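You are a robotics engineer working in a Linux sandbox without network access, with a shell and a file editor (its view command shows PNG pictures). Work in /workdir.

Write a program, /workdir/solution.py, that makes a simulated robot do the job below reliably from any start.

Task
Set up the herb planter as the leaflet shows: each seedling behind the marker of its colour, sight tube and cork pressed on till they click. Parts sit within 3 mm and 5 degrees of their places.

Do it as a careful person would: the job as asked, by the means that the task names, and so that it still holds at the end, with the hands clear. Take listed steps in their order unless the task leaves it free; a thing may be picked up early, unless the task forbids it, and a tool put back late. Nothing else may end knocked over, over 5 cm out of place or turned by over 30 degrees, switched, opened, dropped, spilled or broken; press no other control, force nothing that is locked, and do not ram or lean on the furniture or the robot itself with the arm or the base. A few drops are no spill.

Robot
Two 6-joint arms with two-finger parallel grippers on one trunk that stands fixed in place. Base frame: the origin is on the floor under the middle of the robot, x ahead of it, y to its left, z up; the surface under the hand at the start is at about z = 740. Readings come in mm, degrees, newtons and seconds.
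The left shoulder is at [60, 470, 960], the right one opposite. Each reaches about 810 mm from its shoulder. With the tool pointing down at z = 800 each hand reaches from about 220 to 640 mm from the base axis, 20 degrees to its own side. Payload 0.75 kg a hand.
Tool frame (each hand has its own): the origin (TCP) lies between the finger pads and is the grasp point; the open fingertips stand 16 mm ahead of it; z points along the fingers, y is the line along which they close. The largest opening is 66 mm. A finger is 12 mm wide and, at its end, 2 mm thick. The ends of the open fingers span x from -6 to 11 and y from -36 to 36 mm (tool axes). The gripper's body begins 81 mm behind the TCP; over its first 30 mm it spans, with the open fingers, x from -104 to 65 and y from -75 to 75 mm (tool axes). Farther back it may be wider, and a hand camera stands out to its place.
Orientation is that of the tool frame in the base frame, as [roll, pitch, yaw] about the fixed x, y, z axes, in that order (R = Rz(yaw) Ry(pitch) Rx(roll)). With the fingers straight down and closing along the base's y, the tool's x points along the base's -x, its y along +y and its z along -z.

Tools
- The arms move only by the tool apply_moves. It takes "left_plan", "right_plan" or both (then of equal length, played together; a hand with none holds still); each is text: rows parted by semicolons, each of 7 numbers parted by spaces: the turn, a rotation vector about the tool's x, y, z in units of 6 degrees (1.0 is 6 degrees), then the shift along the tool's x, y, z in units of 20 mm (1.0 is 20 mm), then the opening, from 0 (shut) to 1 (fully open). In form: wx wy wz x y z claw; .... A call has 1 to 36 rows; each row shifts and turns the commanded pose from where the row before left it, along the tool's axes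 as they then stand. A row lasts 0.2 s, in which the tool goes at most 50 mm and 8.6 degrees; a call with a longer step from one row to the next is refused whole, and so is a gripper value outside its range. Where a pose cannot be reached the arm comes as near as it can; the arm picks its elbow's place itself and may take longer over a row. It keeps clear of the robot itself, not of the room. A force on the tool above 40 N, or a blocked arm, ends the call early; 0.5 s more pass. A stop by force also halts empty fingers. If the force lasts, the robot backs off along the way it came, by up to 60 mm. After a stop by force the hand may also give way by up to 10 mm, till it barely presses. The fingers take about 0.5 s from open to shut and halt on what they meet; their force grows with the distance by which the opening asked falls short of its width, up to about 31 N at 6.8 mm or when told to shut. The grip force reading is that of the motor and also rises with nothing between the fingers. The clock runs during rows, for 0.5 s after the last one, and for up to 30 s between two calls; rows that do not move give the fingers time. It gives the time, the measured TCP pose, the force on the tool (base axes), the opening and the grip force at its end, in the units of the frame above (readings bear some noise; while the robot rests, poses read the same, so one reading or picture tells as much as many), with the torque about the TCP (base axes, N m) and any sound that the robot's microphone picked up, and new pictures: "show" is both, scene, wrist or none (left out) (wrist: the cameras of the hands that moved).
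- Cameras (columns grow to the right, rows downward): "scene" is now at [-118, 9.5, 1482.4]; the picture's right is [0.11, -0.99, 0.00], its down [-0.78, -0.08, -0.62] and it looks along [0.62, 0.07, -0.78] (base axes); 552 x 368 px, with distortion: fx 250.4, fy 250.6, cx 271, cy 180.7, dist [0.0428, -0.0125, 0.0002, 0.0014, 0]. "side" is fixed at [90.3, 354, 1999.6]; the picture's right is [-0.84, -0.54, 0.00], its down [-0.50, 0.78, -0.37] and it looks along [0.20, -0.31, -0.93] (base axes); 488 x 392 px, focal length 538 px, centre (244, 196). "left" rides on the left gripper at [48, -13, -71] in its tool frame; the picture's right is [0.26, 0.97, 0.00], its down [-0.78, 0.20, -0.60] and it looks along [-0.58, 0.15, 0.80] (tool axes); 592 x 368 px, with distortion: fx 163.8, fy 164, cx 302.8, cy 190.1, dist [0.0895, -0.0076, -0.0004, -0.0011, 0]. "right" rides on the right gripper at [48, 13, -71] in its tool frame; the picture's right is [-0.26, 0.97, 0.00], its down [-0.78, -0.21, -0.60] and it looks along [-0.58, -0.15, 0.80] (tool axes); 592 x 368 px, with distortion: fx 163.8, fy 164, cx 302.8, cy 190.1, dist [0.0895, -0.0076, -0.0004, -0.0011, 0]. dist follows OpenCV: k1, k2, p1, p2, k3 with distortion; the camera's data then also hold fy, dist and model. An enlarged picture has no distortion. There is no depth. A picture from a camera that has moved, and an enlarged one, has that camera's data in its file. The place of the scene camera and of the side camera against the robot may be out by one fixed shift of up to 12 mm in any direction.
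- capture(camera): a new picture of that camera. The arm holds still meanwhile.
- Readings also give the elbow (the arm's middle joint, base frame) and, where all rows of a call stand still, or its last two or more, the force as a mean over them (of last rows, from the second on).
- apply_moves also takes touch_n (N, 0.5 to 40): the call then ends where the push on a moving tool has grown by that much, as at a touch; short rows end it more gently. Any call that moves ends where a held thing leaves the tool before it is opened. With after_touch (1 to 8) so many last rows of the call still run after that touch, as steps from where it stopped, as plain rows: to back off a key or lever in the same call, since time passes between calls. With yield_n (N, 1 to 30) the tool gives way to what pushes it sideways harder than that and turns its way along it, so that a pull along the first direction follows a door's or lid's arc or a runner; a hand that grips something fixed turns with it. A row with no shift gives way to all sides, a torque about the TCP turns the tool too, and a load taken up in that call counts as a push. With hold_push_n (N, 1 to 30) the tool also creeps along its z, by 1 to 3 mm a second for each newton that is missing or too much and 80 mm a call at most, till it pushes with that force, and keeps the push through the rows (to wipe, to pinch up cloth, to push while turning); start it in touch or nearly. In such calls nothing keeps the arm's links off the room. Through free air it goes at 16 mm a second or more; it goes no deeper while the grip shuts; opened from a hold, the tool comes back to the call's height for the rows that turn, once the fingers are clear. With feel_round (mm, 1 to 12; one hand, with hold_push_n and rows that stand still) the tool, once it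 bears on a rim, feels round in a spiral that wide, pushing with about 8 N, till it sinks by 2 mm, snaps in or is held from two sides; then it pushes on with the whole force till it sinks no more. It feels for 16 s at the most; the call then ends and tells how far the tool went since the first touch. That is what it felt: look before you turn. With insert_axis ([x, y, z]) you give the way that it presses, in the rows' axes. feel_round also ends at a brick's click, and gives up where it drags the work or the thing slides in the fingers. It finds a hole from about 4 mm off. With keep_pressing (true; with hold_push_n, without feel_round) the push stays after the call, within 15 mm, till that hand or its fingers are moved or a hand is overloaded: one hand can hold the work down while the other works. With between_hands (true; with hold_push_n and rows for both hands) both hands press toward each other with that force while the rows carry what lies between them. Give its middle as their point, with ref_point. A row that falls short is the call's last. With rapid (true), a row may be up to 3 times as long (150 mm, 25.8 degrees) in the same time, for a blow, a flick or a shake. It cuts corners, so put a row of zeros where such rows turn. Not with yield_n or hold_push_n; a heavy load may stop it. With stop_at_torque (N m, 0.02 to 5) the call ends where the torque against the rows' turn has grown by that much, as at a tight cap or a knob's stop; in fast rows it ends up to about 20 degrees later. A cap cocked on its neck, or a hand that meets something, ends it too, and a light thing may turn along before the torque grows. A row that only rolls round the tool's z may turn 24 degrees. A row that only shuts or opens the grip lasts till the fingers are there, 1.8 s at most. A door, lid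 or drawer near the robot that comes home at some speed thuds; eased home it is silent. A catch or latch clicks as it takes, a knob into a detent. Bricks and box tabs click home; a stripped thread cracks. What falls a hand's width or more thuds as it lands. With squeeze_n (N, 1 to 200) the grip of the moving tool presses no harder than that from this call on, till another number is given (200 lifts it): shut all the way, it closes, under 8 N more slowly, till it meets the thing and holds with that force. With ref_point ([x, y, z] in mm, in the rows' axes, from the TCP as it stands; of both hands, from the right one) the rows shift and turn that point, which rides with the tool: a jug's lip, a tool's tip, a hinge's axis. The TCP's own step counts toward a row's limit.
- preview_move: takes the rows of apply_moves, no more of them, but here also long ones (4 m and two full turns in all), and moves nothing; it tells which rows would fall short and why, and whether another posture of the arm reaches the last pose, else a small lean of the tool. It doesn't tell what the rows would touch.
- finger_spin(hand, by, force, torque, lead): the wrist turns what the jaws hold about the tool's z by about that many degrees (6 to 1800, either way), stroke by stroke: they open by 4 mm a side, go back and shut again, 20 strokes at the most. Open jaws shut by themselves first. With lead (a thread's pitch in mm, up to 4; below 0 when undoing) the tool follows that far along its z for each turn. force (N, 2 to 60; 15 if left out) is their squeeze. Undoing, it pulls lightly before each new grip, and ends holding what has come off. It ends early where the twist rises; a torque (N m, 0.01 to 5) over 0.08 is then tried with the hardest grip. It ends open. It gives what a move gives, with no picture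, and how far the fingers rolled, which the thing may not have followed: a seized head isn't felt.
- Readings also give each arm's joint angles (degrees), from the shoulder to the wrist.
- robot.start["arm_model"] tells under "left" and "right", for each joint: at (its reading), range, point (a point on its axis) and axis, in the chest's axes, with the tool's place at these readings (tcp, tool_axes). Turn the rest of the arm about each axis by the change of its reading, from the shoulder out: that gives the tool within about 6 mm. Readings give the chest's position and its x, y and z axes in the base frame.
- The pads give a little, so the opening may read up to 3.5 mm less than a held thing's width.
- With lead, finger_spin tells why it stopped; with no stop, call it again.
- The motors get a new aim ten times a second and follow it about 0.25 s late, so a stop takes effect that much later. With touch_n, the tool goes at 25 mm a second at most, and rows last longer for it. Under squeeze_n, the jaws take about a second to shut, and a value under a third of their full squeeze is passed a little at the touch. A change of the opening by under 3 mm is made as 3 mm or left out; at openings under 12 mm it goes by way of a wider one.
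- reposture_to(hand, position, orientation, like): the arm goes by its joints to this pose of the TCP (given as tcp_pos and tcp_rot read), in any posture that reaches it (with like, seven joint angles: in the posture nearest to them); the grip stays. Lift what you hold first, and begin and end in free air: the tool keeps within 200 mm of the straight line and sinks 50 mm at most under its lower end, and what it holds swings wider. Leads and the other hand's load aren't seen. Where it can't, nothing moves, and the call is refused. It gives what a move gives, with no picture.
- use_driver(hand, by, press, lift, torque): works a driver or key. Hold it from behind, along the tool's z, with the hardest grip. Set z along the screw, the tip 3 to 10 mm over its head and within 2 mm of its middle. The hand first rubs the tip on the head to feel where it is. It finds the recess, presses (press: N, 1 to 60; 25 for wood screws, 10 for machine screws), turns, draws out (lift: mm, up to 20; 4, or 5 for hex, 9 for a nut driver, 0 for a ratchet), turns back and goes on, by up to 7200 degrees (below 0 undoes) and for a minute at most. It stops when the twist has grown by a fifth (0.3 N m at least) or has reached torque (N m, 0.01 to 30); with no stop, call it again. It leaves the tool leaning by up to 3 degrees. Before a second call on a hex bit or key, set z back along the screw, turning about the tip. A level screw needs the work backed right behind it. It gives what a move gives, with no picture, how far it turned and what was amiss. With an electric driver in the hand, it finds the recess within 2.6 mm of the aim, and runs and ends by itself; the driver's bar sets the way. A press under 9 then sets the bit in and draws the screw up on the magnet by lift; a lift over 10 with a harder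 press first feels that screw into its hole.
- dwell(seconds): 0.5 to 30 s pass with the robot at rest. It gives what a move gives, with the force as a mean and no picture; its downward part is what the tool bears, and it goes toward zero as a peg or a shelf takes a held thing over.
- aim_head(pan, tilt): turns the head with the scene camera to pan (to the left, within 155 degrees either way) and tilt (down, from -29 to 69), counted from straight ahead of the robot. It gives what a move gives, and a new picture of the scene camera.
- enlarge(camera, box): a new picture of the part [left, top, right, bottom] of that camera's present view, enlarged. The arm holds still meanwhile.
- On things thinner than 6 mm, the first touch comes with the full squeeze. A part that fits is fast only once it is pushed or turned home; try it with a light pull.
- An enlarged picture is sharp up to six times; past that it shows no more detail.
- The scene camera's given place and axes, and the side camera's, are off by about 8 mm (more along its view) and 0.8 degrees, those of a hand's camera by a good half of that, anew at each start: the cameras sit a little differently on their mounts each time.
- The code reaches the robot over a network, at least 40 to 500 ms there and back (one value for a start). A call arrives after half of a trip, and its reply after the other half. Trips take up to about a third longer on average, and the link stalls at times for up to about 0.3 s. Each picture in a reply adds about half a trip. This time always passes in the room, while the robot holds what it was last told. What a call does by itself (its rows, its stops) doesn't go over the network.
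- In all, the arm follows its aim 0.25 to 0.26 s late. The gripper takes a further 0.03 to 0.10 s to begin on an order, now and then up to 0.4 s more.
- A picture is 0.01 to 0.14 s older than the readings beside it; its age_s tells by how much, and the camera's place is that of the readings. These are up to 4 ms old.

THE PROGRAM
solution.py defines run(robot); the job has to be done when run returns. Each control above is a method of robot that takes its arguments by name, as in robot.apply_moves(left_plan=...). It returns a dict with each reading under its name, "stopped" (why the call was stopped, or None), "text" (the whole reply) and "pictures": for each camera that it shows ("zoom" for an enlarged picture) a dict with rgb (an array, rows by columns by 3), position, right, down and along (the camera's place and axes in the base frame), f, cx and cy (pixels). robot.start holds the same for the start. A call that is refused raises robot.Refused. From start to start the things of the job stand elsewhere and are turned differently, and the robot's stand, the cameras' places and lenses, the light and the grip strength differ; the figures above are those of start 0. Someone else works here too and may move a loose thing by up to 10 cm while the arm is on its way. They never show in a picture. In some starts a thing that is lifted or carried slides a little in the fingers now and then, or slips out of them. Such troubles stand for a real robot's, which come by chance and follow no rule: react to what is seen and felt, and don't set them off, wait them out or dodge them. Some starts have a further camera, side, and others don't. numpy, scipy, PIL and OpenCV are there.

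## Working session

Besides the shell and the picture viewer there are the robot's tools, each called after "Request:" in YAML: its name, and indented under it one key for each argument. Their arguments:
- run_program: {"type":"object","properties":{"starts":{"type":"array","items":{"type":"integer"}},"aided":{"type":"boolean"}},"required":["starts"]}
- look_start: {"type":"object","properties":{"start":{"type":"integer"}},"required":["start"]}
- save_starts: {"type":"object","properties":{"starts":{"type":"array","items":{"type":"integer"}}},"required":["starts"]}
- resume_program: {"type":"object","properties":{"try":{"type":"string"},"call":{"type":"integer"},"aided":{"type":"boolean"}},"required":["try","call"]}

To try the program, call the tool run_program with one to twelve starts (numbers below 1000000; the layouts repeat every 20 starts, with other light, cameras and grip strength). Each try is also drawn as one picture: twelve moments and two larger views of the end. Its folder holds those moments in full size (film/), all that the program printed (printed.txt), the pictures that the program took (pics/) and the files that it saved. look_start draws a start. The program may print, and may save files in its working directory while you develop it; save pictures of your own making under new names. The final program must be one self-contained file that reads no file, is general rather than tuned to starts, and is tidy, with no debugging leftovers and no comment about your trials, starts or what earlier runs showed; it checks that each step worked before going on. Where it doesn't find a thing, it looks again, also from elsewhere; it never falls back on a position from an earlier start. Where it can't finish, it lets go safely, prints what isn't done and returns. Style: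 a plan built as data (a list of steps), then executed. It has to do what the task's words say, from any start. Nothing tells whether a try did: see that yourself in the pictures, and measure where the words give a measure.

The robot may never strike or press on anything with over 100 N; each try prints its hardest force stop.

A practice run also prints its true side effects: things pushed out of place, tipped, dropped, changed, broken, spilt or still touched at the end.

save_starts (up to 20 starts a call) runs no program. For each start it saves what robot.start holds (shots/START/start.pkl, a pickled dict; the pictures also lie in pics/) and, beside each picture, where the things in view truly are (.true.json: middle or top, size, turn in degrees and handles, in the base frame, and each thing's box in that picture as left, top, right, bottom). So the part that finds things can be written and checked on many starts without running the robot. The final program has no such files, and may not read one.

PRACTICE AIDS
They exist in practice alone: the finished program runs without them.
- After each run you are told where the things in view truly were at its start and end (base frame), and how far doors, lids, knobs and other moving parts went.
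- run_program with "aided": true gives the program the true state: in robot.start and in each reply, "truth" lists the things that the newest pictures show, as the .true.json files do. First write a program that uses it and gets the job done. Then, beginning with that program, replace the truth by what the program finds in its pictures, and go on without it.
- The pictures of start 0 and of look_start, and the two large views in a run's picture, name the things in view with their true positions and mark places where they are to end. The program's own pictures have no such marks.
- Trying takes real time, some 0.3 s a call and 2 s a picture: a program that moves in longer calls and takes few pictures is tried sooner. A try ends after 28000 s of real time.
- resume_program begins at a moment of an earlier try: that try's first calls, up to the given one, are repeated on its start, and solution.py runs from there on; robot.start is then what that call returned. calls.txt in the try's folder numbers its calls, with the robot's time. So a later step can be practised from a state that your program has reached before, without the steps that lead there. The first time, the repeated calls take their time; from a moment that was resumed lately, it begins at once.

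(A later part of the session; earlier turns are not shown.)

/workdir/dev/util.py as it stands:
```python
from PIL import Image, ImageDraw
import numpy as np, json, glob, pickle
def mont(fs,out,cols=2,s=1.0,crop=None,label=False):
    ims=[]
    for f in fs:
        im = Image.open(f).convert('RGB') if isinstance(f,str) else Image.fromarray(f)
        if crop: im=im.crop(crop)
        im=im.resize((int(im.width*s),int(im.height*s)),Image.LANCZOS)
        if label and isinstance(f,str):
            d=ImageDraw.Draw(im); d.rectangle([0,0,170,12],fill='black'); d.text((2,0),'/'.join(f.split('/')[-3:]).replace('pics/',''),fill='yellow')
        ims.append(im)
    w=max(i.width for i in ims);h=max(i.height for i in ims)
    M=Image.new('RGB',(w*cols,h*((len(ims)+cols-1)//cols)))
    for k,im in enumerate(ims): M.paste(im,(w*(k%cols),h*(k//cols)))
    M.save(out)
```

```bash
cd /workdir; cat src/60_job.py; cat dev/wrap.py
```

```text
# ---------------------------------------------------------------------------------- the job

IN_HAND = np.array([1.5, 0.5, 1.5, 1.0, 3.0, 2.0])
LOOSE = np.array([3, 3, 0, 0, 0, 2.0])
TUMBLED = np.array([0, 0, 1.5, 3, 3, 3])
SEARCHES = ((1, (4, 2)), (1, (8, 4, 2)), (3, (24, 10, 4, 2)))
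DITHER = np.array([(0, 0), (0, 0), (1, 0), (-1, 0), (0, 1), (0, -1), (2, 0), (-2, 0), (1, 1), (-1, -1),
                   (1, -1), (-1, 1), (2, 1), (-2, -1), (2, -1), (-2, 1)]) * (0.9, 0.7)
CROSSWISE = ((-40, 50), (-20, -50))
TRIES, MOVES = 9, 40


class Job:
    """Carries out the plan, step by step, and checks each step with the cameras."""

    def __init__(self, robot):
        self.robot, self.bench = robot, Bench(robot)
        self.hands = [Hand(robot, side) for side in ('left', 'right')]
        self.doubted = set()

    def park(self, hand):
        if hand.parked:
            return
        if self.bench.board.pose is None:
            hand.move(hand.home, 35)
        else:
            hand.follow(sum(way_to(self.bench, hand, hand.home), []))
        hand.parked = True

    def travel(self, hand, goal):
        """Takes the hand over the kit to goal, with the other one out of the way."""
        for other in self.hands:
            if other is not hand:
                self.park(other)
        hand.follow(sum(way_to(self.bench, hand, goal), []))

    def survey(self):
        for hand in self.hands:
            self.park(hand)
        self.bench.survey([hand.part for hand in self.hands])

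    def calibrate(self, hand):
        """Finds the hand's camera on its mount, and by that camera the hand on the map."""
        trough, side = self.bench.trough, np.sign(hand.chain.shoulder[1])
        shots = [(View(self.robot.start['pictures'][hand.side]),
                  self.robot.start[f'{hand.side}_finger_gap'])]
        for place, heading, opening in (((-170, 220, 170), 10, 20), ((-150, 130, 160), -10, 40),
                                        ((-70, 60, 150), -25, 60)):
            hand.opening = opening
            goal = pose(carry(trough.pose, np.multiply(place, (1, side, 1))),
                        tool_axes(heading * side, 25))
            self.travel(hand, within_reach(hand, goal))
            shots.append((hand.picture(), hand.gap))
        view = shots[-1][0]
        view.mount, sharpness = find_mount(hand.given_mount, shots)
        places = np.vstack([lattice(raised(trough.pose, rise), (70, 70), 5)
                            for rise in (-24, -12, 0, 12, 24)])
        found = scan(view, hand.pose, trough.kind.shape, yaws(yaw_of(trough.pose), 12, 3), places, 5)
        bodies = [part.body() for part in self.bench.known()] + [finger_masks(hand.gap)]
        fit = max((Fit(trough.pose @ inverse(seen) @ hand.pose, (8, 8, 8, 3, 3, 3), bodies).run(
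            [view], (30, 10, 5, 3)) for seen in distinct(found, 3)), key=lambda fit: fit.support)
        if fit.support < FOUND or sharpness < 0.3:
            raise Trouble(f'the {hand.side} camera does not find the kit')
        hand.mount, hand.calibrated = view.mount, True
        hand.gauge.learn(hand.angles, fit.bearer, fit.doubt)

    def look(self, hand, focus=None, spots=(), slack=None):
        """Finds by its camera where the hand, the part in it and the focus part are.

        The picture is enlarged round each of the spots. With slack, the focus part has to show.
        """
        bench, view, best = self.bench, hand.picture(), (-np.inf,)
        spread = 1.5 * hand.gauge.spread(hand.angles) + (1, 1, 1, 0.3, 0.3, 0.3)
        for width, reaches in SEARCHES:
            bodies = bench.bodies({} if slack is None else {focus: np.multiply(slack, width)})
            needed = {} if slack is None else {focus: bodies[focus]}
            if hand.part:
                bodies[hand.part] = needed[hand.part] = Body(
                    hand.part.kind.shape, hand.hold, IN_HAND * width, True,
                    pivot=carry(inverse(hand.hold), PAD))
            fit = Fit(hand.pose, spread * width, [*bodies.values(), finger_masks(hand.gap)])
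            fit.run([view], reaches)
            supports = [fit.support] + [body.support for body in needed.values() if body.seen > 12]
            strain = (fit.way_back() / fit.slacks * width)[
                [0] + [1 + fit.loose.index(body) for body in needed.values()]]
            score = sum(supports) - 0.02 * np.log1p((strain ** 2).sum(axis=1)).sum()
            best = max(best, (score, fit, bodies, needed, min(supports)), key=FIRST)
            if best[-1] > (SURE if reaches[0] < 7 else FOUND):
                break
        _, fit, bodies, needed, _ = best
        fit.run([view] + [enlarged(self.robot, hand.side, view, fit.bearer,
                                   spot + box_corners([-24] * 3, [24] * 3)) for spot in spots],
                (2, 2))
        for part, body in needed.items():
            if not body.shows():
                raise Trouble(f'the {hand.side} camera does not show the {part.name} where it was')
        if fit.support < SHOWN:
            raise Trouble(f'the {hand.side} camera does not show the kit where it was')
        hand.gauge.learn(hand.angles, fit.bearer, fit.doubt)
        change = hand.pose @ inverse(fit.bearer)
        for part in bench.known(bench.board) if focus else ():
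            if bench.stack(part)[0] is bench.stack(focus)[0] and bodies[part].shows():
                frame = bodies[part].pose
                bench.shift(part, pose((*carry(change, frame[:3, 3])[:2], frame[2, 3]),
                                       frame[:3, :3]))
        if hand.part:
            hand.hold = bodies[hand.part].pose
        return bodies

    def arrive(self, hand, goal, *sight):
        """Takes the hand to goal and looks, also whether a loose part is gone from its place."""
        self.travel(hand, goal)
        for part, body in self.look(hand, *sight).items():
            if body.seen > 60 and body.support < 0.15 and not part.step and not body.rides \
                    and norm(body.before(hand.pose @ hand.mount)[:3, 3]) > 120 \
                    and part not in self.doubted:
                self.doubted.add(part)
                raise Trouble(f'the {part.name} seems to have been moved')

    def peer(self, hand, spot, half, offsets):
        """Enlarged views of the area round a spot, from the hand at each of the offsets over it.

        Returns what the map needs for a search: the views, their bearer, its masks and the area.
        """
        area, views, frames = pose((*spot[:2], self.bench.board.pose[2, 3])), [], []
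        hand.opening = hand.WIDEST
        for offset in offsets:
            self.arrive(hand, within_reach(hand, area @ pose((*offset, 160), tool_axes(0, 10))))
            view = enlarged(self.robot, hand.side, hand.picture(), hand.pose,
                            spot + box_corners((-half, -half, 0), (half, half, 0)))
            frames.append(hand.pose)
            view.drift = inverse(frames[0]) @ hand.pose @ view.drift
            views.append(view)
        return views, frames[0], [finger_masks(hand.gap)], (area, (half, half))

    def scout(self, part):
        """Searches with the hands' cameras for a part that the head misses, from where it was."""
        bench, board, examined = self.bench, self.bench.board.pose, []
        last = (board if part.last is None else part.last)[:3, 3]
        tiles = sorted(lattice(board, (150, 240), (150, 160)), key=lambda tile: norm(tile - last))
        for tile in (np.r_[last[:2], board[2, 3]], *tiles):
            hand = self.hands[int(tile[1] < 0)]
            (view,), *rest = self.peer(hand, tile, 100, [(-40, 0)])
            for spot in bench.clues(part, view, *rest):
                if all(norm(spot - other) > 20 for other in examined):
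                    examined.append(spot)
                    part.pose = bench.examine(part, *self.peer(hand, spot, 45, CROSSWISE))
                    if part.pose is not None:
                        return
        raise Trouble(f'no {part.name} is in sight')

    def grasp(self, part, grip, squeeze):
        """Lowers the open fingers round the part and shuts them."""
        hand, rise = grip.hand, rise_over(part, part.pose @ grip.tool)
        tumbled = lean_of(part.pose) > 2
        slack = LOOSE + TUMBLED * tumbled

        def goal():
            return part.pose @ grip.tool

        hand.opening = grip.opening
        self.arrive(hand, raised(goal(), rise + HOVER), part, (), slack)
        hand.follow(hand.line(hand.angles, raised(goal(), rise), 6))
        hand.move(hand.hover(goal(), PAD, 7), 6)
        self.look(hand, part, [carry(goal(), PAD)], slack / 2)
        for _ in range(4):
            hand.line_up(goal(), PAD)
            hand.sink(PAD, carry(goal(), PAD)[2] + 2 * tumbled, 3 * tumbled)
            if norm(carry(hand.pose, PAD) - carry(goal(), PAD)) < 2.5 + 1.5 * tumbled:
                break
        if tumbled:
            hand.relax()
        hand.set_fingers(0, squeeze_n=squeeze)

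    def fetch(self, part, grip):
        """Grips the part and lifts it clear, with a wiggle where it binds in a socket."""
        hand = grip.hand
        self.grasp(part, grip, part.kind.squeeze)
        if not max(grip.width - 6, 2) < hand.gap < grip.width + 4:
            hand.set_fingers(grip.opening)
            raise Trouble(f'the grip on the {part.name} has missed')
        hand.part, hand.hold, hand.held_gap = part, inverse(hand.pose) @ part.pose, hand.gap
        hand.heard = ''
        part.lose(part.pose)
        self.look(hand, spots=[carry(hand.pose, PAD)])
        rise = lift_for(self.bench, hand)
        hand.move(raised(part.last, 2) @ inverse(hand.hold), 5, free=False)
        for yaw in (0, 2, -2, 4, -4):
            goal = raised(part.last @ upright((0, 0, 0), yaw), rise)
            hand.move(goal @ inverse(hand.hold), 5, free=False)
            if (hand.pose @ hand.hold)[2, 3] > goal[2, 3] - 13:
                return
        self.let_go(hand)
        raise Trouble(f'the {part.name} is stuck')

    def dislodge(self, part):
        """Pinches a part that lies awkwardly, lets it down in the open and looks how it lies."""
        grip, frame = way_out(self.bench, self.hands, part)
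        hand = grip.hand
        self.grasp(part, grip, 10)
        hand.part, hand.hold, hand.held_gap = part, inverse(grip.tool), min(hand.gap, 5)
        part.lose(part.pose)
        hand.move(raised(hand.pose, LIFT), 5, free=False)
        self.travel(hand, raised(frame @ grip.tool, LIFT))
        hand.move(frame @ grip.tool, 5, free=False)
        self.let_go(hand)
        part.lose(part.pose)
        self.survey()

    def put(self, hand, step, spin):
        """Brings the held part to its place, taps it into each opening, and lets go of it there."""
        part, bench, base = hand.part, self.bench, self.bench.placed(step.base)
        side = np.sign(step.end * inverse(hand.hold)[1, 3])
        end = pose((0, side * step.end, 0))

        def goal(height, aside=(0, 0), slant=0):
            return bench.seat(step) @ end @ pose((*aside, height), turn([-side * slant, 0, 0])) \
                @ inverse(end) @ spin @ inverse(hand.hold)

        def tip():
            return (hand.hold @ end)[:3, 3]

        def heights():
            ends = carry(hand.pose @ hand.hold, [end[:3, 3], -end[:3, 3]])
            return ends[:, 2] - (bench.seat(step) @ spin)[2, 3]

        def sights():
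            return carry(base.pose, step.sights or [step.at + step.clear * UP])

        def look():
            self.look(hand, base, sights())

        def enters(height, depth, slant, aside):
            aside = (spin @ inverse(hand.hold))[:2, :2] @ aside - (0, side * slant / 2)
            hand.move(hand.hover(goal(height, aside, slant), tip(), 6), 5)
            look()
            hand.line_up(goal(height, aside, slant), tip())
            if hand.sink(tip(), bench.seat(step)[2, 3] + height, depth):
                look()
            return heights()[0] < height - depth + 1.5

        def seats(shove):
            aside = (0, side * shove)
            if step.end:
                hand.move(goal(3, aside, step.gates[-1][2]), 4, free=False)
            hand.move(goal(-2, aside), 4, free=False)
            look()
            if heights().max() > 1.5 + 1.5 * step.clicks:
                hand.push(goal(heights().mean()), hand.hold[:3, 3], 5)
                look()
            return heights().max() < 3.5 + 1.5 * step.clicks

        self.arrive(hand, goal(step.clear + HOVER), base, sights(),
                    None if base is bench.board else STANDING)
        if not (all(any(enters(*gate, aside) for aside in DITHER) for gate in step.gates)
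                and any(seats(shove) for shove in (3, 6, 0))):
            raise Trouble(f'the {part.name} does not go into its place')
        self.let_go(hand)
        self.check(hand, part, step, spin)

    def let_go(self, hand):
        part = hand.part
        hand.relax()
        part.pose, hand.part = hand.pose @ hand.hold, None
        hand.set_fingers(hand.gap + SPARE)
        hand.move(raised(hand.pose, rise_over(part, hand.pose)), 5)

    def check(self, hand, part, step, spin):
        """Looks at a part that was let go, and notes the step as done if it sits in its place."""
        seat = self.bench.seat(step)

        def settled():
            off = inverse(seat) @ part.pose @ inverse(spin)
            return seat @ upright(off[:3, 3] * (1, 1, 0), yaw_of(off)) @ spin

        part.pose = settled()
        self.look(hand, part, [carry(part.pose, part.kind.low * UP)], (2, 2, 1.5, 0.7, 0.7, 1))
        off, part.pose = step_between(seat @ spin, part.pose), settled()
        if off[2] > 2.5 + 3 * step.clicks or step.gates and norm(off[:2]) > 4:
            raise Trouble(f'the {part.name} does not sit in its place')
        part.step, part.clicked = step if step in PLAN else None, 'snap' in hand.heard

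    def press(self, part):
        """Presses a part home with the shut fingertips, harder and harder till it clicks."""
        table = stances(self.bench, part, part.pose, touches_on(part.kind, self.hands), HOVER)
        grip = min(table, key=lambda grip: grip.cost + table[grip][0])
        hand, spin = grip.hand, table[grip][1]

        def goal():
            return part.pose @ spin @ grip.tool

        hand.opening, hand.heard = 0, ''
        self.arrive(hand, raised(goal(), 2 * HOVER), part, (), STANDING)
        hand.move(hand.hover(goal(), TIP, 8), 5)
        hand.line_up(goal(), TIP)
        hand.sink(TIP, carry(goal(), TIP)[2] + 1)
        for force in (8, 13, 18, 23, 28, 32):
            hand.push(goal(), TIP, force)
            part.clicked = 'snap' in hand.heard
            if part.clicked:
                break
        hand.relax()
        hand.move(raised(hand.pose, 2 * HOVER), 5)
        if not part.clicked:
            raise Trouble(f'the {part.name} has not clicked')

    def done(self, step):
        part = self.bench.placed(step.name)
        return part is not None and (part.clicked or not step.clicks)
< truncated lines 310-322 >
...ep)[:3, 3]
        free = [part for part in self.bench.known() if part.name == step.kind and not part.step]
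        part = held[0] if held else max(free, key=lambda part: (
            norm(part.pose[:3, 3] - seat) < 30 or lean_of(part.pose) > 5, part.pose[1, 3]))
        route = next_carry(self.bench, self.hands, part, step)
        if not route and held:
            raise Trouble(f'no hand can bring the {part.name} to its place')
        if not route:
            return self.dislodge(part)
        grip, spin, place, last_spin = route
        if held:
            return self.put(grip.hand, place, last_spin)
        part.pose = part.pose @ spin
        return self.fetch(part, grip)

    def recover(self):
        """Opens the fingers that have lost their hold, draws the hands up and maps the bench anew."""
        for hand in self.hands:
            if hand.part and not hand.holds:
                hand.part.lose(hand.pose @ hand.hold)
                hand.part = None
            if not hand.part and hand.opening == 0:
                hand.set_fingers(hand.gap + SPARE)
            if hand.calibrated and not hand.parked:
                hand.move(within_reach(hand, raised(hand.pose, LIFT + HOVER)), 5)
        self.survey()

    def put_back(self):
        """Sets a part that is still held down where it was taken from."""
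        for hand in self.hands:
            if hand.holds:
                goal = hand.part.last @ inverse(hand.hold)
                self.travel(hand, raised(goal, LIFT + HOVER))
                hand.move(raised(goal, 5), 5, free=False)
                hand.sink(hand.hold[:3, 3], hand.part.last[2, 3])
                self.let_go(hand)

    def succeeds(self, action, *args):
        """Runs an action. Tells whether it went through, and prints the trouble if not."""
        try:
            action(*args)
        except (Trouble, self.robot.Refused) as trouble:
            print('Trouble:', trouble)
            return False
        return True

    def carry_out(self, step):
        """Works at a step till it is done, and sets out anew after each trouble."""
        troubles, mapped = 0, self.bench.board.pose is not None
        self.doubted.clear()
        for _ in range(MOVES):
            if troubles == TRIES or mapped and self.done(step):
                break
            mapped = self.succeeds(self.advance, step) if mapped else self.succeeds(self.recover)
            troubles += not mapped
        return self.done(step)


def run(robot):
    job = Job(robot)
    for _ in range(2):
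        for step in PLAN:
            if not job.carry_out(step):
                break
        job.succeeds(job.put_back)
        job.succeeds(job.recover) or job.succeeds(job.recover)
        left = [step.name for step in PLAN if not job.done(step)]
        if not left:
            print('The planter is set up.')
            return
    print('Not done:', ', '.join(left))


# ======================= development only =======================
import pickle, time, traceback, os, glob, json
np.set_printoptions(precision=1, suppress=True, linewidth=220)
LOG, TRUTH, CALLS = [], {}, [0]
_DEV = open('dev.txt', 'w'); _print = print
def print(*a, **k):
    k.pop('flush', None); _print(*a, file=_DEV, flush=True, **k)
OPT = json.load(open('/workdir/dev/opt.json')) if os.path.exists('/workdir/dev/opt.json') else {}
_rd = Hand.read
def _r2(s, reply): _rd(s, reply); s.force = np.array(reply[s.side + '_contact_force'])
Hand.read = _r2
DROP = {}
class Spy:
    def __init__(s, robot): s._r = robot; s.start = robot.start; s.Refused = robot.Refused; s.t = 0
    def __getattr__(s, name):
        def call(**k):
            CALLS[0] += 1
            cut = DROP.pop('cut', None) if name == 'apply_moves' else None
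            if cut:
                key = cut[0] + '_plan'; rows = [q.split() for q in k[key].split(';')]; n = 1 + int(cut[1] * min(len(rows) - 1, OPT.get('rows', 99)))
                for q in rows[n:]: q[6] = '%.3f' % min(1, (cut[2] + 9) / 66)
                k[key] = '; '.join(' '.join(q) for q in rows[:n + 3])
            r = getattr(s._r, name)(**k); s.t = r.get('t', s.t)
            if cut: r = dict(r); r['stopped'] = 'forced drop'; r[cut[0] + '_finger_gap'] = 0.0; say('FORCED DROP at row', n, 'of', len(rows))
            for p in (r.get('pictures') or {}).values(): p['call'] = CALLS[0]
            if r.get('truth'): TRUTH['now'] = r['truth']
            extra = [l for l in r['text'].split('\n') if not l.startswith(('left', 'right', 'chest', 't:', 'head')) and name == 'apply_moves']
            if extra: print('      #%d' % CALLS[0], extra)
            return r
        return call
def say(*a): print('#%d' % CALLS[0], *a, flush=True)
_vinit = View.__init__
def _vi(s, picture, mount=None): _vinit(s, picture, mount); s.call = picture.get('call')
View.__init__ = _vi
NAMES = {id(k.shape): n for n, k in KINDS.items()}
LAST = {}
_frun = Fit.run
def _fr(s, views, reaches):
    before, b0 = [b.pose for b in s.bodies], s.bearer
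    _frun(s, views, reaches)
    e = dict(calls=[v.call for v in views], mount=views[0].mount, bearer=b0, start=s.start, slack=s.slacks[0], reaches=reaches, out=(s.bearer, s.doubt), truth=TRUTH.get('now'), tag=LAST.get('tag'), gap=LAST.get('gap'),
             bodies=[dict(name=NAMES.get(id(b.shape)), before=p, start=b.start, pose=b.pose, slack=b.slack, rides=b.rides, used=b.used, pivot=b.pivot[:3, 3], seen=b.seen, support=b.support) for b, p in zip(s.bodies, before)])
    if reaches in ((2, 2), (30, 10, 5, 3)) or len(views) > 1: LOG.append(e)
    if LAST.get('tag'):
        if reaches not in ((2, 2), (30, 10, 5, 3)):
            LAST['n'] = LAST.get('n', 0) + 1
            return s
        t = 'fit%d %s d=%s %.2f' % (LAST.pop('n', 0), LAST['tag'], step_between(s.start, s.bearer), s.support)
        for b, q in zip(s.bodies, e['bodies']):
            if b.rides and b.used or q['name'] and q['name'] == LAST.get('focus') and np.allclose(b.start, LAST.get('fpose')):
                t += ' | %s %s %d/%.2f' % (q['name'], -b.way_back(), b.seen, b.support)
            elif q['name'] and b.seen > 20 and b.support < 0.35: t += ' | ?%s %d/%.2f' % (q['name'], b.seen, b.support)
        say('   ', t)
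    return s
Fit.run = _fr
def wrap(cls, name, before=None, after=None):
    f = getattr(cls, name)
    def g(s, *a, **k):
        if before: before(s, *a, **k)
        try: return f(s, *a, **k)
        finally:
            if after: after(s, *a, **k)
    setattr(cls, name, g)
def _lb(s, hand, focus=None, *a, **k): LAST.update(tag=hand.side, gap=hand.gap, focus=focus and focus.name, fpose=focus.pose if focus else np.eye(4))
def _la(s, hand, *a, **k):
    LAST['tag'] = None
    if LAST.get('put') and s.bench.placed(LAST['put'][1].base):
        part, step, spin = LAST['put']
        P = hand.pose @ hand.hold if hand.part else part.pose
        if P is not None: say('      off', step_between(spin, inverse(s.bench.seat(step)) @ P), 'gap', hand.gap, 'F', hand.force)
wrap(Job, 'look', _lb, _la)
wrap(Job, 'calibrate', lambda s, h: LAST.update(tag='cal ' + h.side, gap=60, focus=None, fpose=np.eye(4)), lambda s, h: (LAST.update(tag=None), say('calibrated', h.side, h.mount[:3, 3], LAST.get('sharp'), 'true-read', step_between(h.read_pose, h.pose))))
_fm = find_mount
def find_mount(*a):
    r = _fm(*a); LAST['sharp'] = '%.2f' % r[1]; return r
def _desc(T): return 'h%.0f t%.0f' % (np.degrees(np.arctan2(-T[0, 1], T[1, 1])), np.degrees(np.arccos(-T[2, 2])))
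wrap(Job, 'fetch', lambda s, part, grip: say('FETCH', part.name, part.pose[:3, 3], 'lean %.0f' % lean_of(part.pose), grip.hand.side, _desc(part.pose @ grip.tool), 't', s.robot.t))
wrap(Job, 'put', lambda s, h, step, spin: (LAST.update(put=(h.part, step, spin)), say('PUT', step.name, step.at if step.name == 'stop' else '', 'gap', h.gap, _desc(s.bench.seat(step) @ spin @ inverse(h.hold)))), lambda s, *a: LAST.update(put=None))
def _mapped(p): return '%s %s lean %.0f toward %.0f roll %.0f' % (p.name, carry(p.pose, p.kind.shape.middle), lean_of(p.pose), np.degrees(np.arctan2(p.pose[1, 2], p.pose[0, 2])), np.degrees(np.arcsin(p.pose[2, 1])))
wrap(Job, 'scout', lambda s, p: say('SCOUT', p.name), lambda s, p: p.pose is not None and say('SCOUTED', _mapped(p), 'trough', s.bench.trough.pose[:3, 3]))
wrap(Job, 'dislodge', lambda s, p: say('DISLODGE', _mapped(p)))
wrap(Job, 'grasp', lambda s, p, g, q: lean_of(p.pose) > 2 and say('   GRASP', g.hand.side, _desc(p.pose @ g.tool), 'pad', carry(g.tool, PAD), 'width %.1f' % g.width))
_tr = Bench.trial
def _t2(s, part, view, camera, masks, frame, slack, reaches):
    tag, LAST['tag'] = LAST.get('tag'), None
    r = _tr(s, part, view, camera, masks, frame, slack, reaches); LAST['tag'] = tag; LAST.setdefault('trials', []).append((round(float(r[0]), 2), round(lean_of(r[1])), 'a' if slack is ASKEW else 'r')); return r
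Bench.trial = _t2
SEARCH = []
def _logged(name):
    f0 = getattr(Bench, name)
    def g(s, part, view, camera, *a):
        LAST['trials'] = []
        if a:
            f = io.BytesIO(); _P(f).dump(dict(what=name, bench=s, part=part, view=view, camera=camera, masks=a[0], area=a[1], call=CALLS[0], truth=TRUTH.get('now'))); SEARCH.append(f.getvalue()); pickle.dump(SEARCH, open('search.pkl', 'wb'))
        r = f0(s, part, view, camera, *a)
        if CALLS[0] > 7: say('  ', name, part.name, ' '.join('%s/%d%s' % t for t in sorted(LAST['trials'])[::-1][:4]), np.array(r).round().tolist() if name == 'clues' else '')
        return r
    setattr(Bench, name, g)
for _n in ('search', 'clues', 'examine'): _logged(_n)
wrap(Job, 'press', lambda s, part: say('PRESS', part.name))
def _lu(s, goal, point):
    lv = carry(goal, point)[2]
    say('      line_up %d' % (CALLS[0] - LAST['c']), step_between(goal @ pose(point), s.gauge.pose(s.dipped(s.mean_angles, point, lv)) @ pose(point)), 'up %.1f' % (carry(s.pose, point)[2] - lv)); LAST['goal'] = goal
wrap(Hand, 'line_up', lambda s, *a: LAST.update(c=CALLS[0]), _lu)
wrap(Hand, 'sink', lambda s, *a: LAST.update(c=CALLS[0]), lambda s, point, h, d=0: say('      sink %d' % (CALLS[0] - LAST['c']), step_between(LAST['goal'] @ pose(point), s.pose @ pose(point)), 'F', s.force))
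wrap(Hand, 'set_fingers', None, lambda s, o, **k: o == 0 and say('      shut', s.gap))
wrap(Hand, 'push', None, lambda s, goal, point, force: say('      push', force, step_between(goal @ pose(point), s.pose @ pose(point)), 'F', s.force))
def _sv(s, *a):
    e = LOG[-1] if LOG else {}
    say('survey missing', [p.name for p in s.parts if p.pose is None], ' '.join('%s %.2f' % (b['name'].replace('seedling', 's').replace('marker', 'm'), b['support']) for b in e.get('bodies', ()) if b['name'] and b['support'] < 0.65))
    for q in TRUTH.get('now') or ():
        if q['tilt'] > 5 and q['centre'][2] < 950: print('   TILTED', q['name'], q['centre'], q['yaw'], q['tilt'])
    for p in s.known():
        if lean_of(p.pose) > 2: print('   MAPPED', p.name, carry(p.pose, p.kind.shape.middle), 'lean %.0f toward %.0f' % (lean_of(p.pose), np.degrees(np.arctan2(p.pose[1, 2], p.pose[0, 2]))), 'trough', s.trough.pose[:3, 3])
wrap(Bench, 'survey', None, _sv)
import io, sys, re
JOINT = []
_cmd = Hand.command
def _c(s, aims, rest=1, **k):
    f, names = sys._getframe(1), []
    while f and len(names) < 5:
        if f.f_code.co_name not in ('g', '<lambda>'): names.append(f.f_code.co_name)
        f = f.f_back
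    e = dict(call=CALLS[0] + 1, side=s.side, by=names, part=s.part and s.part.name, aim0=s.aim, q0=s.angles, aims=list(aims), strain=s.strain, sag=s.sag, friction=s.friction, hold=s.hold, F0=s.force)
    if s.part and DROP.get('now') and names[1] == 'travel':
        DROP['now'] = False; DROP['cut'] = (s.side, DROP['rng'].uniform(), s.held_gap)
    try: _cmd(s, aims, rest, **k)
    except Trouble:
        if s.part and not s.holds: say('SLIP', s.part.name, 'at', (s.pose @ s.hold)[:3, 3], 'from', s.part.last[:3, 3], names[1:4], 'F', s.force)
        raise
    finally:
        e.update(aim=s.aim, q=s.angles, F=s.force, pose=s.pose, J=s.slopes(s.angles, s.hold[:3, 3] if s.part else PAD)); JOINT.append(e)
Hand.command = _c
class _P(pickle.Pickler):
    def persistent_id(s, o):
        if isinstance(o, Spy): return ('robot', 0)
        if isinstance(o, Kind): return ('kind', [n for n, k in KINDS.items() if k is o][0])
        if isinstance(o, Step) and o in PLAN: return ('step', PLAN.index(o))
        if isinstance(o, type) and globals().get(o.__name__) is o and o.__module__ == Job.__module__: return ('cls', o.__name__)
class _U(pickle.Unpickler):
    def persistent_load(s, p): return {'robot': lambda: LAST['robot'], 'kind': lambda: KINDS[p[1]], 'step': lambda: PLAN[p[1]], 'cls': lambda: globals()[p[1]]}[p[0]]()
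STATES = {}
def _dump(s, *a):
    f = io.BytesIO(); _P(f).dump(s.__dict__); STATES[CALLS[0]] = f.getvalue()
    pickle.dump(STATES, open('states.pkl', 'wb'))
wrap(Job, 'advance', _dump)
_jinit = Job.__init__
def _time_of(r, c): return [float(re.findall(r'[0-9.]+', l)[1]) for l in open('/workdir/runs/%s/calls.txt' % r) if l.split()[0] == str(c)][0]
def _ji(s, robot):
    LAST['robot'] = robot
    if OPT.get('resume'):
        r, c = min(OPT['resume'], key=lambda q: abs(_time_of(*q) - robot.start['t'])); CALLS[0] = c; print('resumed', r, c, OPT)
        s.__dict__.update(_U(io.BytesIO(pickle.load(open('/workdir/runs/%s/states.pkl' % r, 'rb'))[c])).load())
    else: _jinit(s, robot)
Job.__init__ = _ji
_run = run
def run(robot):
    t = time.time()
    if OPT.get('steps'):
        _co = Job.carry_out
        Job.carry_out = lambda s, step: _co(s, step) if PLAN.index(step) in OPT['steps'] else True
    if OPT.get('drops'):
        rng = DROP['rng'] = np.random.default_rng(int(abs(robot.start['left_tcp_pos'][0] * robot.start['right_tcp_pos'][1]) * 10) + OPT.get('seed', 0))
        pool = OPT.get('pool') or range(len(PLAN)); chosen = set(rng.choice(pool, OPT['drops'], replace=False)); _co2, gone = Job.carry_out, set()
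        def _co3(s, step):
            n = PLAN.index(step)
            if n in gone or s.bench.board.pose is not None and not any(p.name == step.kind and (not p.step or p.step is step) for p in s.bench.parts) or s.bench.board.pose is not None and not s.bench.placed(step.base): return True
            DROP['now'] = n in chosen; chosen.discard(n)
            if not _co2(s, step):
                say('STEP FAILED', step.name); gone.add(n); s.succeeds(s.put_back); s.bench.parts = [p for p in s.bench.parts if p.pose is not None and (lean_of(p.pose) < 2 or p.name != step.kind)]; s.succeeds(s.recover)
            return True
        Job.carry_out = _co3
    try: _run(Spy(robot))
    except Exception: print(traceback.format_exc())
    for q in TRUTH.get('now') or (): print(q['name'], q['centre'], q['yaw'], q['tilt'], q['foot_top_z'])
    pickle.dump(LOG, open('log.pkl', 'wb')); pickle.dump(JOINT, open('joint.pkl', 'wb'))
    say('END real %.0fs cpu %.0fs' % (time.time() - t, time.process_time()))
```

```bash
cd /workdir; sed -n 300,335p src/60_job.py; cat dev/ed.py dev/sv.py dev/st.py; cat dev/tr dev/dr dev/lg; ls runs | tail -30
```

```text
            if part.clicked:
                break
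        hand.relax()
        hand.move(raised(hand.pose, 2 * HOVER), 5)
        if not part.clicked:
            raise Trouble(f'the {part.name} has not clicked')

    def done(self, step):
        part = self.bench.placed(step.name)
        return part is not None and (part.clicked or not step.clicks)

    def advance(self, step):
        """Makes the next move toward a step: a search, a grip, a carry or a press."""
        held = [hand.part for hand in self.hands if hand.part]
        for hand in self.hands:
            if not hand.calibrated:
                return self.calibrate(hand)
        for part in self.bench.parts:
            if part.pose is None and not held:
                return self.scout(part)
        if self.bench.placed(step.name):
            return self.press(self.bench.placed(step.name))
        seat = self.bench.seat(step)[:3, 3]
        free = [part for part in self.bench.known() if part.name == step.kind and not part.step]
        part = held[0] if held else max(free, key=lambda part: (
            norm(part.pose[:3, 3] - seat) < 30 or lean_of(part.pose) > 5, part.pose[1, 3]))
        route = next_carry(self.bench, self.hands, part, step)
        if not route and held:
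            raise Trouble(f'no hand can bring the {part.name} to its place')
        if not route:
            return self.dislodge(part)
        grip, spin, place, last_spin = route
        if held:
            return self.put(grip.hand, place, last_spin)
        part.pose = part.pose @ spin
        return self.fetch(part, grip)
def sub(f,a,b,n=1):
    f='/workdir/'+f; s=open(f).read(); assert s.count(a)==n,(f,a,s.count(a)); open(f,'w').write(s.replace(a,b))
def between(f,a,b,new):
    f='/workdir/'+f; s=open(f).read(); i=s.index(a); j=s.index(b,i+1) if b else len(s); open(f,'w').write(s[:i]+new+s[j:])
K,V,B,H,R,J,W='src/25_kit.py','src/30_vision.py','src/45_bench.py','src/50_hand.py','src/55_reach.py','src/60_job.py','dev/wrap.py'
S='src/20_shapes.py'
"""sv.py RUN idx... : show scout views with truth middle"""
from st import *
from st import _U
def load(run):
    return [_U(io.BytesIO(b)).load() for b in pickle.load(open(glob.glob('/workdir/runs/%s/search.pkl'%run)[0],'rb'))]
if __name__=='__main__':
    ims=[]
    for a in sys.argv[1:]:
        run,idx=a.split(':'); L=load(run)
        for i in idx.split(','):
            e=L[int(i)]; im=e['view'].rgb.astype(np.uint8).copy()
            cv2.putText(im,'%s %s #%d'%(run,e['part'].name,e['call']),(5,15),0,0.5,(255,255,255),1); ims.append(im)
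    while len(ims)%3: ims.append(0*ims[0])
    Image.fromarray(np.vstack([np.hstack(ims[i:i+3]) for i in range(0,len(ims),3)])).save('o.png')
from lib import *
import io
class _U(pickle.Unpickler):
    def persistent_load(s, p): return {'robot': lambda: None, 'kind': lambda: KINDS[p[1]], 'step': lambda: PLAN[p[1]], 'cls': lambda: globals()[p[1]]}[p[0]]()
def state(run,call=None):
    S=pickle.load(open(glob.glob('/workdir/runs/%s/states.pkl'%run)[0],'rb'))
    call=max(c for c in S if call is None or c<=call)
    j=Job.__new__(Job);j.__dict__.update(_U(io.BytesIO(S[call])).load());return j,call
def desc(T): return 'h%.0f t%.0f' % (np.degrees(np.arctan2(-T[0, 1], T[1, 1])), np.degrees(np.arccos(-T[2, 2])))
#!/bin/bash
# troubles of runs
for d in /workdir/runs/$1; do echo "== $(basename $d)"; grep -v "^#[0-9]* \+\(fit\|off\|line_up\|sink\|push\|shut\|FETCH\|PUT\|PRESS\|calib\)" $d/dev.txt | grep -v "\] -\?[0-9.]* [0-9]* \[\|heard: snap" | sed -E 's/ +/ /g' | cut -c1-${W:-170} | awk '{k=$0; sub(/#[0-9]+/,"",k); if (c[k]++<1) print}' | head -${N:-14}; done
#!/bin/bash
# drop story of runs
for d in /workdir/runs/$1; do echo "== $(basename $d)"; grep -v "^#[0-9]* \+\(fit\|off\|line_up\|sink\|push\|PRESS\|shut\|PUT [^s]\|PUT s[^t]\|FETCH.*lean 0\|SCOUT \|survey missing\|calib\|FORCED\)" $d/dev.txt | grep -v "^[a-z ]* \[.*\] -\?[0-9.]* [0-9]* \[\|heard: \|has slipped out\|survey missing \[\] *\(float 0.00\)\? *$" | sed -E 's/ +/ /g; s/float 0.00//; s/\[.travel.*//; s/ marker/-m/g; s/ t [0-9.]+$//; s/trough \[.*//' | cut -c1-${W:-150} | awk '{k=$0; sub(/#[0-9]+/,"",k); if (c[k]++<1) print}' | head -${N:-70}; done
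#!/bin/bash
# lg RUN FROM TO : compact log
f=$(ls /workdir/runs/$1/dev.txt 2>/dev/null || echo /workdir/runs/$1/printed.txt)
awk -v a=${2:-0} -v b=${3:-99999} '{ if (match($0,/#[0-9]+/)) n=substr($0,RSTART+1,RLENGTH-1)+0; if (n>=a && n<=b) print }' $f | sed -E 's/ +/ /g; s/\[ /[/g; s/-0\. /0 /g; s/-0\.\]/0]/g; s/([0-9])\. /\1 /g; s/([0-9])\. ?\]/\1]/g; s/ \]/]/g' | cut -c1-${W:-190}
029_start145
029_start147
029_start149
029_start152
029_start156
029_start158
029_start159
030_start160
030_start161
030_start163
030_start166
030_start168
030_start170
030_start171
030_start174
031_start140
031_start143
031_start146
031_start148
032_start180
032_start186
032_start188
032_start190
033_start180
034_start200
034_start203
034_start206
034_start208
034_start210
034_start214
```

```bash
cd /workdir; N=45 dev/dr '034_start203' ; N=45 dev/dr '034_start206'; N=45 dev/dr '034_start210'; cat dev/lib.py
```

```text
== 034_start203
#81 SLIP deck at [494.7 -66. 836. ] from [377.3 -63.7 752. ] 
#87 search trough 0.33/0r 0.3/0r 0.28/0r 0.27/0r 
#87 search deck 0.2/0r 0.18/0r 0.17/0r 0.1/0r 
#87 search float 0.42/0r 0.4/0r 0.35/0r 0.34/0r 
 TILTED level float [514.0, 69.0, 793.0] -86.0 9
Trouble: the right camera does not show the kit where it was
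#94 search trough 0.33/0r 0.3/0r 0.28/0r 0.26/0r 
#94 search deck 0.22/0r 0.21/0r 0.16/0r 0.1/0r 
#94 search float 0.43/0r 0.4/0r 0.39/0r 0.39/0r 
#101 search trough 0.33/0r 0.31/0r 0.27/0r 0.26/0r 
#101 search deck 0.17/0r 0.16/0r 0.15/0r 0.1/0r 
#101 search float 0.44/0r 0.38/0r 0.35/0r 0.3/0r 
#108 search trough 0.33/0r 0.3/0r 0.28/0r 0.25/0r 
#108 search deck 0.19/0r 0.18/0r 0.15/0r 0.1/0r 
#108 search float 0.44/0r 0.4/0r 0.35/0r 0.26/0r 
#115 search trough 0.33/0r 0.3/0r 0.27/0r 0.24/0r 
#115 search deck 0.2/0r 0.18/0r 0.16/0r 0.1/0r 
#115 search float 0.45/0r 0.37/0r 0.35/0r 0.33/0r 
#122 search trough 0.33/0r 0.3/0r 0.27/0r 0.26/0r 
#122 search deck 0.19/0r 0.18/0r 0.16/0r 0.1/0r 
#122 search float 0.43/0r 0.38/0r 0.35/0r 0.26/0r 
#129 search trough 0.32/0r 0.3/0r 0.27/0r 0.25/0r 
#129 search deck 0.18/0r 0.17/0r 0.14/0r 0.1/0r 
#129 search float 0.42/0r 0.37/0r 0.34/0r 0.33/0r 
#136 search deck 0.23/0r 0.18/0r 0.18/0r 0.11/0r 
#136 search float 0.46/0r 0.37/0r 0.33/0r 0.32/0r 
#138 STEP FAILED deck
#143 search trough 0.33/0r 0.29/0r 0.27/0r 0.25/0r 
#143 search float 0.51/0r 0.45/0r 0.45/0r 0.39/0r 
#158 SLIP basil-m at [463. -15.8 826.8] from [ 515.6 -268.8 752. ] 
#164 search trough 0.33/0r 0.29/0r 0.28/0r 0.26/0r 
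#164 search basil-m 0.61/0r 0.36/0r 0.17/0r 0.0/0r 
#164 search float 0.43/0r 0.4/0r 0.36/0r 0.33/0r 
#171 search basil-m 0.55/0r 0.42/0r 0.2/0r 0.0/0r 
#171 search float 0.44/0r 0.4/0r 0.4/0r 0.38/0r 
#178 search basil-m 0.41/0r 0.39/0r 0.25/0r 0.0/0r 
#178 search float 0.43/0r 0.41/0r 0.39/0r 0.38/0r 
#185 search trough 0.33/0r 0.3/0r 0.27/0r 0.25/0r 
#185 search basil-m 0.54/0r 0.48/0r 0.13/0r 0.02/0r 
#185 search float 0.38/0r 0.37/0r 0.36/0r 0.34/0r 
#192 search basil-m 0.45/0r 0.43/0r 0.19/0r 0.02/0r 
#192 search float 0.41/0r 0.4/0r 0.39/0r 0.35/0r 
#199 search basil-m 0.65/0r 0.37/0r 0.23/0r 0.0/0r 
#199 search float 0.44/0r 0.41/0r 0.37/0r 0.37/0r 
#206 search basil-m 0.53/0r 0.5/0r 0.16/0r 0.0/0r 
== 034_start206
#36 SLIP float at [625.1 182.2 808.1] from [504.1 256.2 752. ] 
#42 search float 0.44/0r 0.42/0r 0.38/0r 0.34/0r 
 TILTED level float [605.0, 142.0, 781.0] 143.0 113
#46 clues float 0.8/90r 0.52/90r 0.31/90r 0.29/0r [[628.0, 152.0, 766.0], [623.0, 142.0, 765.0]]
#54 examine float 0.88/116a 0.81/99a 0.81/99a 0.81/98a 
#54 SCOUTED float [618.9 153.6 784.5] lean 116 toward -100 roll -2 
#54 DISLODGE float [618.9 153.6 784.5] lean 116 toward -100 roll -2
Trouble: no hand can get at the float
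#59 search float 0.44/0r 0.43/0r 0.36/0r 0.35/0r 
#63 clues float 0.79/90r 0.49/90r 0.31/0r 0.29/0r [[629.0, 152.0, 766.0], [625.0, 143.0, 765.0]]
#71 examine float 0.76/98a 0.75/97a 0.73/95a 0.69/84a 
#71 SCOUTED float [615.4 152. 789.5] lean 98 toward -111 roll 2 
#71 DISLODGE float [615.4 152. 789.5] lean 98 toward -111 roll 2
#76 search float 0.36/0r 0.35/0r 0.3/0r 0.3/0r 
#80 clues float 0.75/90r 0.47/90r 0.45/0r 0.38/90r [[628.0, 152.0, 766.0], [624.0, 141.0, 765.0]]
#88 examine float 0.86/107a 0.85/107a 0.84/106a 0.82/102a 
#88 SCOUTED float [616.6 152.6 787.8] lean 107 toward -106 roll 1 
#88 DISLODGE float [616.6 152.6 787.8] lean 107 toward -106 roll 1
#93 search float 0.44/0r 0.38/0r 0.34/0r 0.34/0r 
#97 clues float 0.8/90r 0.5/90r 0.4/90r 0.32/0r [[629.0, 152.0, 766.0], [625.0, 142.0, 765.0]]
#105 examine float 0.86/107a 0.85/106a 0.83/105a 0.73/116a 
#105 SCOUTED float [617. 152.4 787.2] lean 107 toward -106 roll 1 
#105 DISLODGE float [617. 152.4 787.2] lean 107 toward -106 roll 1
#110 search float 0.46/0r 0.36/0r 0.33/0r 0.32/0r 
#114 clues float 0.74/90r 0.48/90r 0.41/0r 0.39/90r [[629.0, 154.0, 766.0], [625.0, 143.0, 765.0]]
#122 examine float 0.87/106a 0.82/98a 0.82/97a 0.77/116a 
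#122 SCOUTED float [616.3 152.4 788.3] lean 106 toward -106 roll 2 
#122 DISLODGE float [616.3 152.4 788.3] lean 106 toward -106 roll 2
#127 search float 0.46/0r 0.43/0r 0.36/0r 0.33/0r 
#131 clues float 0.75/90r 0.48/90r 0.34/90r 0.34/0r [[629.0, 154.0, 766.0], [625.0, 143.0, 765.0]]
#139 examine float 0.85/105a 0.84/105a 0.8/116a 0.76/104a 
#139 SCOUTED float [615.9 152.4 788.9] lean 105 toward -107 roll -1 
#139 DISLODGE float [615.9 152.4 788.9] lean 105 toward -107 roll -1
#144 search float 0.43/0r 0.4/0r 0.36/0r 0.34/0r 
#148 clues float 0.73/90r 0.48/90r 0.44/90r 0.44/0r [[628.0, 152.0, 766.0], [625.0, 142.0, 765.0]]
#156 examine float 0.81/98a 0.8/98a 0.77/116a 0.75/91a 
#156 SCOUTED float [615.5 152. 789.6] lean 98 toward -110 roll -0 
#156 DISLODGE float [615.5 152. 789.6] lean 98 toward -110 roll -0
#161 search float 0.39/0r 0.39/0r 0.38/0r 0.35/0r 
#165 clues float 0.79/90r 0.44/90r 0.34/90r 0.23/0r [[628.0, 152.0, 766.0], [625.0, 142.0, 765.0]]
#173 examine float 0.87/106a 0.82/100a 0.82/98a 0.81/98a 
#173 SCOUTED float [616.4 152.4 788.1] lean 106 toward -106 roll 2 
#173 DISLODGE float [616.4 152.4 788.1] lean 106 toward -106 roll 2
#173 STEP FAILED float
#193 SLIP deck at [626.8 58.3 829.6] from [507.9 55.6 752. ] 
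== 034_start210
#73 SLIP deck at [491.8 35.8 848.9] from [440.9 40. 752. ] 
#79 search deck 0.99/0r 0.63/0r 0.59/0r 0.49/0r 
#205 SLIP cork at [530.4 161.1 892.2] from [511.1 244.1 752. ] 
#211 search cork 0.99/0r 0.67/0r 0.34/0r 0.25/0r 
#232 PUT stop (np.float64(-45.0), np.float64(-20.0), np.float64(0.0)) gap 30.4 h-54 t15
#312 SLIP pot at [424.7 193.1 859.8] from [350.4 233.9 752. ] 
#321 search pot 0.97/0r 0.39/0r 0.35/0r 0.32/0r 
#410 SLIP pot at [534.9 -19.5 842.3] from [352.5 69.2 752. ] 
#416 search pot 0.99/0r 0.37/0r 0.33/0r 0.28/0r 
#507 SLIP basil seedling at [428.9 -28. 846.7] from [353.2 -78.9 752. ] 
#513 search basil seedling 0.97/0r 0.77/0r 0.66/0r 0.3/0r 
#602 PUT stop (-44.6, -70.0, 28) gap 34.7 h1 t30
#603 SLIP basil-m at [528.1 -49. 853.8] from [ 580.7 -164.4 752. ] 
#609 search basil-m 0.47/0r 0.47/0r 0.38/0r 0.21/0r 
 TILTED basil-m [567.0, -128.0, 776.0] -89.0 40
#613 clues basil-m 0.64/90r 0.47/0r 0.39/90r 0.34/90r [[575.0, -143.0, 766.0], [587.0, -153.0, 775.0]]
#621 examine basil-m 0.86/40a 0.59/36a 0.36/91a 0.32/40a 
#621 SCOUTED basil-m [ 565.8 -132.8 775.4] lean 40 toward -89 roll -40 
#621 DISLODGE basil-m [ 565.8 -132.8 775.4] lean 40 toward -89 roll -40
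#621 GRASP right h88 t22 pad [-2.2 -6.1 23.4] width 8.8
#643 search basil-m 0.42/0r 0.39/0r 0.33/0r 0.29/0r 
 TILTED basil-m [435.0, 16.0, 767.0] -98.0 68
#647 clues basil-m 0.41/90r 0.33/0r 0.32/0r 0.26/0r [[435.0, 10.0, 761.0], [439.0, -12.0, 761.0]]
#655 examine basil-m 0.57/152a 0.54/16a 0.52/102a 0.49/102a 
#663 examine basil-m 0.54/19a 0.49/153a 0.44/122a 0.37/107a 
#668 clues basil-m 0.32/0r 0.31/0r 0.31/0r 0.26/90r [[436.0, 10.0, 761.0]]
#673 clues basil-m 0.5/90r 0.4/90r 0.35/0r 0.18/0r [[435.0, -2.0, 761.0]]
#678 clues basil-m 0.37/90r 0.28/0r 0.26/90r 0.26/0r [[442.0, 11.0, 759.0], [455.0, -4.0, 759.0]]
#683 clues basil-m 0.05/90r 0.02/0r 0.01/90r 0.0/90r []
#688 clues basil-m 0.32/0r 0.31/90r 0.25/0r 0.21/90r [[508.0, -43.0, 788.0], [521.0, -109.0, 770.0]]
#696 examine basil-m 0.28/3a 0.17/20a 0.15/62a 0.12/17a 
#704 examine basil-m 0.2/2a 0.18/90r 0.14/90r 0.13/126a 
#709 clues basil-m 0.88/90r 0.44/0r 0.32/0r 0.28/0r [[582.0, 211.0, 754.0], [520.0, 76.0, 781.0], [519.0, 135.0, 781.0]]
#717 examine basil-m 0.41/8a 0.22/48a 0.22/43a 0.21/34a 
#725 examine basil-m 0.09/0r 0.08/0r 0.08/0r 0.07/90r 
#733 examine basil-m 0.08/90r 0.07/90r 0.07/22a 0.07/0r 
#738 clues basil-m 0.38/0r 0.33/0r 0.28/0r 0.27/0r [[528.0, -114.0, 768.0]]
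#743 clues basil-m 0.19/0r 0.16/90r 0.15/90r 0.12/0r []
#748 clues basil-m 0.34/0r 0.25/90r 0.24/0r 0.18/90r [[440.0, 21.0, 758.0], [457.0, 15.0, 758.0]]
#756 examine basil-m 0.42/60a 0.38/90a 0.36/111a 0.35/53a 
#761 clues basil-m 0.3/90r 0.24/0r 0.08/90r 0.0/90r []
#766 clues basil-m 0.4/90r 0.38/0r 0.38/0r 0.32/90r [[585.0, -114.0, 779.0], [540.0, -115.0, 775.0]]
Traceback (most recent call last):
 File "solution.py", line 2298, in run
 try: _run(Spy(robot))
import glob, json, pickle, sys, os
import numpy as np
from PIL import Image
sys.path.insert(0,'/workdir/dev')
from util import mont
np.set_printoptions(precision=2, suppress=True, linewidth=200)
for f in sorted(glob.glob('/workdir/src/[1-8]*.py')):
    exec(compile(open(f).read(),f,'exec'),globals())
def loadpic(f):
    c=json.load(open(f[:-4]+'.json')); c['rgb']=np.array(Image.open(f).convert('RGB')); return c
def draw(view,camera,bodies,s=2,reach=3):
    im=cv2.resize(view.rgb.astype(np.uint8),None,fx=s,fy=s,interpolation=cv2.INTER_CUBIC)
    p=Probes(view,camera,bodies); p.search(reach)
    miss,trust=p.match(np.zeros(len(p.pixel)),1.0)
    for u,t in zip(p.pixel,trust):
        x,y=(u+0.5)*s-0.5
        cv2.circle(im,(int(round(x*16)),int(round(y*16))),14,(0,255,0) if t>0.45 else (255,0,255),-1,cv2.LINE_AA,4)
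    return im
def tcp(o,side): return pose(o[side+'_tcp_pos'],Rotation.from_euler('xyz',o[side+'_tcp_rot'],degrees=True).as_matrix())
```

```bash
cd /workdir; grep -h "SLIP" runs/0{1,2}*/dev.txt runs/03[2]*/dev.txt 2>/dev/null | sed -E 's/ +/ /g' | cut -c1-160 | head -30; grep -l SLIP runs/0{1,2}*/dev.txt; ls runs/034_start203 runs/034_start203/pics | head -50; dev/lg 034_start206 176 300 | grep -v "fit\| off\|line_up" | head -50
```

```text
runs/034_start203:
calls.txt
dev.txt
film
film.png
joint.pkl
log.pkl
pics
printed.txt
solution.py
states.pkl

runs/034_start203/pics:
000_left.json
000_left.png
000_right.json
000_right.png
000_scene.json
000_scene.png
000_side.json
000_side.png
004_scene.json
004_scene.png
005_zoom.json
005_zoom.png
006_scene.json
006_scene.png
007_zoom.json
007_zoom.png
008_zoom.json
008_zoom.png
011_left.json
011_left.png
013_left.json
013_left.png
016_left.json
016_left.png
020_right.json
020_right.png
023_right.json
023_right.png
025_right.json
025_right.png
029_left.json
029_left.png
033_left.json
033_left.png
034_zoom.json
034_zoom.png
041_left.json
#178 survey missing [] 
 TILTED level float [605.0, 142.0, 781.0] 143.0 113
#178 FETCH deck [508.9 56 752] lean 0 left h-0 t20 t 390.2
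#187 sink 1 [1 -0.3 -0.2 0 -0.5 0] F [-1.9 2.1 0.8]
#188 shut 54.1
#192 PUT deck gap 54.1 h-1 t20
#193 FORCED DROP at row 9 of 11
#193 SLIP deck at [626.8 58.3 829.6] from [507.9 55.6 752] ['travel', 'arrive', 'put'] F [-6.6 4.8 -0.5]
Trouble: the deck has slipped out of the left hand
#199 search deck 0.96/0r 0.91/0r 0.89/0r 0.74/0r 
#199 survey missing [] trough 0.61
 TILTED level float [603.0, 145.0, 786.0] 165.0 89
 TILTED bamboo deck [604.0, 45.0, 811.0] -90.0 7
#199 DISLODGE deck [673.8 50 763.5] lean 0 toward -2 roll 0
Trouble: no hand can get at the deck
#202 survey missing [] trough 0.61
 TILTED level float [603.0, 145.0, 786.0] 165.0 89
 TILTED bamboo deck [604.0, 45.0, 811.0] -90.0 7
#202 DISLODGE deck [673.9 49.6 763.5] lean 0 toward -4 roll 0
Trouble: no hand can get at the deck
#205 survey missing [] trough 0.61
 TILTED level float [603.0, 145.0, 786.0] 165.0 89
 TILTED bamboo deck [604.0, 45.0, 811.0] -90.0 7
#205 DISLODGE deck [673.8 49.3 763.5] lean 0 toward -4 roll 0
Trouble: no hand can get at the deck
#208 survey missing [] trough 0.62
 TILTED level float [603.0, 145.0, 786.0] 165.0 89
 TILTED bamboo deck [604.0, 45.0, 811.0] -90.0 7
#208 DISLODGE deck [673.8 48.6 763.5] lean 0 toward -5 roll 0
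Trouble: no hand can get at the deck
#211 survey missing [] trough 0.61
 TILTED level float [603.0, 145.0, 786.0] 165.0 89
 TILTED bamboo deck [604.0, 45.0, 811.0] -90.0 7
#211 DISLODGE deck [673.7 48.6 763.5] lean 0 toward -5 roll 0
Trouble: no hand can get at the deck
#214 survey missing [] trough 0.61
 TILTED level float [603.0, 145.0, 786.0] 165.0 89
 TILTED bamboo deck [604.0, 45.0, 811.0] -90.0 7
#214 DISLODGE deck [673.7 48.5 763.5] lean 0 toward -5 roll 0
Trouble: no hand can get at the deck
#217 survey missing [] trough 0.61
 TILTED level float [603.0, 145.0, 786.0] 165.0 89
 TILTED bamboo deck [604.0, 45.0, 811.0] -90.0 7
#217 DISLODGE deck [673.8 48.2 763.5] lean 0 toward -5 roll 0
Trouble: no hand can get at the deck
#220 survey missing [] trough 0.61
 TILTED level float [603.0, 145.0, 786.0] 165.0 89
 TILTED bamboo deck [604.0, 45.0, 811.0] -90.0 7
#220 DISLODGE deck [673.8 48.1 763.5] lean 0 toward -5 roll 0
Trouble: no hand can get at the deck
```

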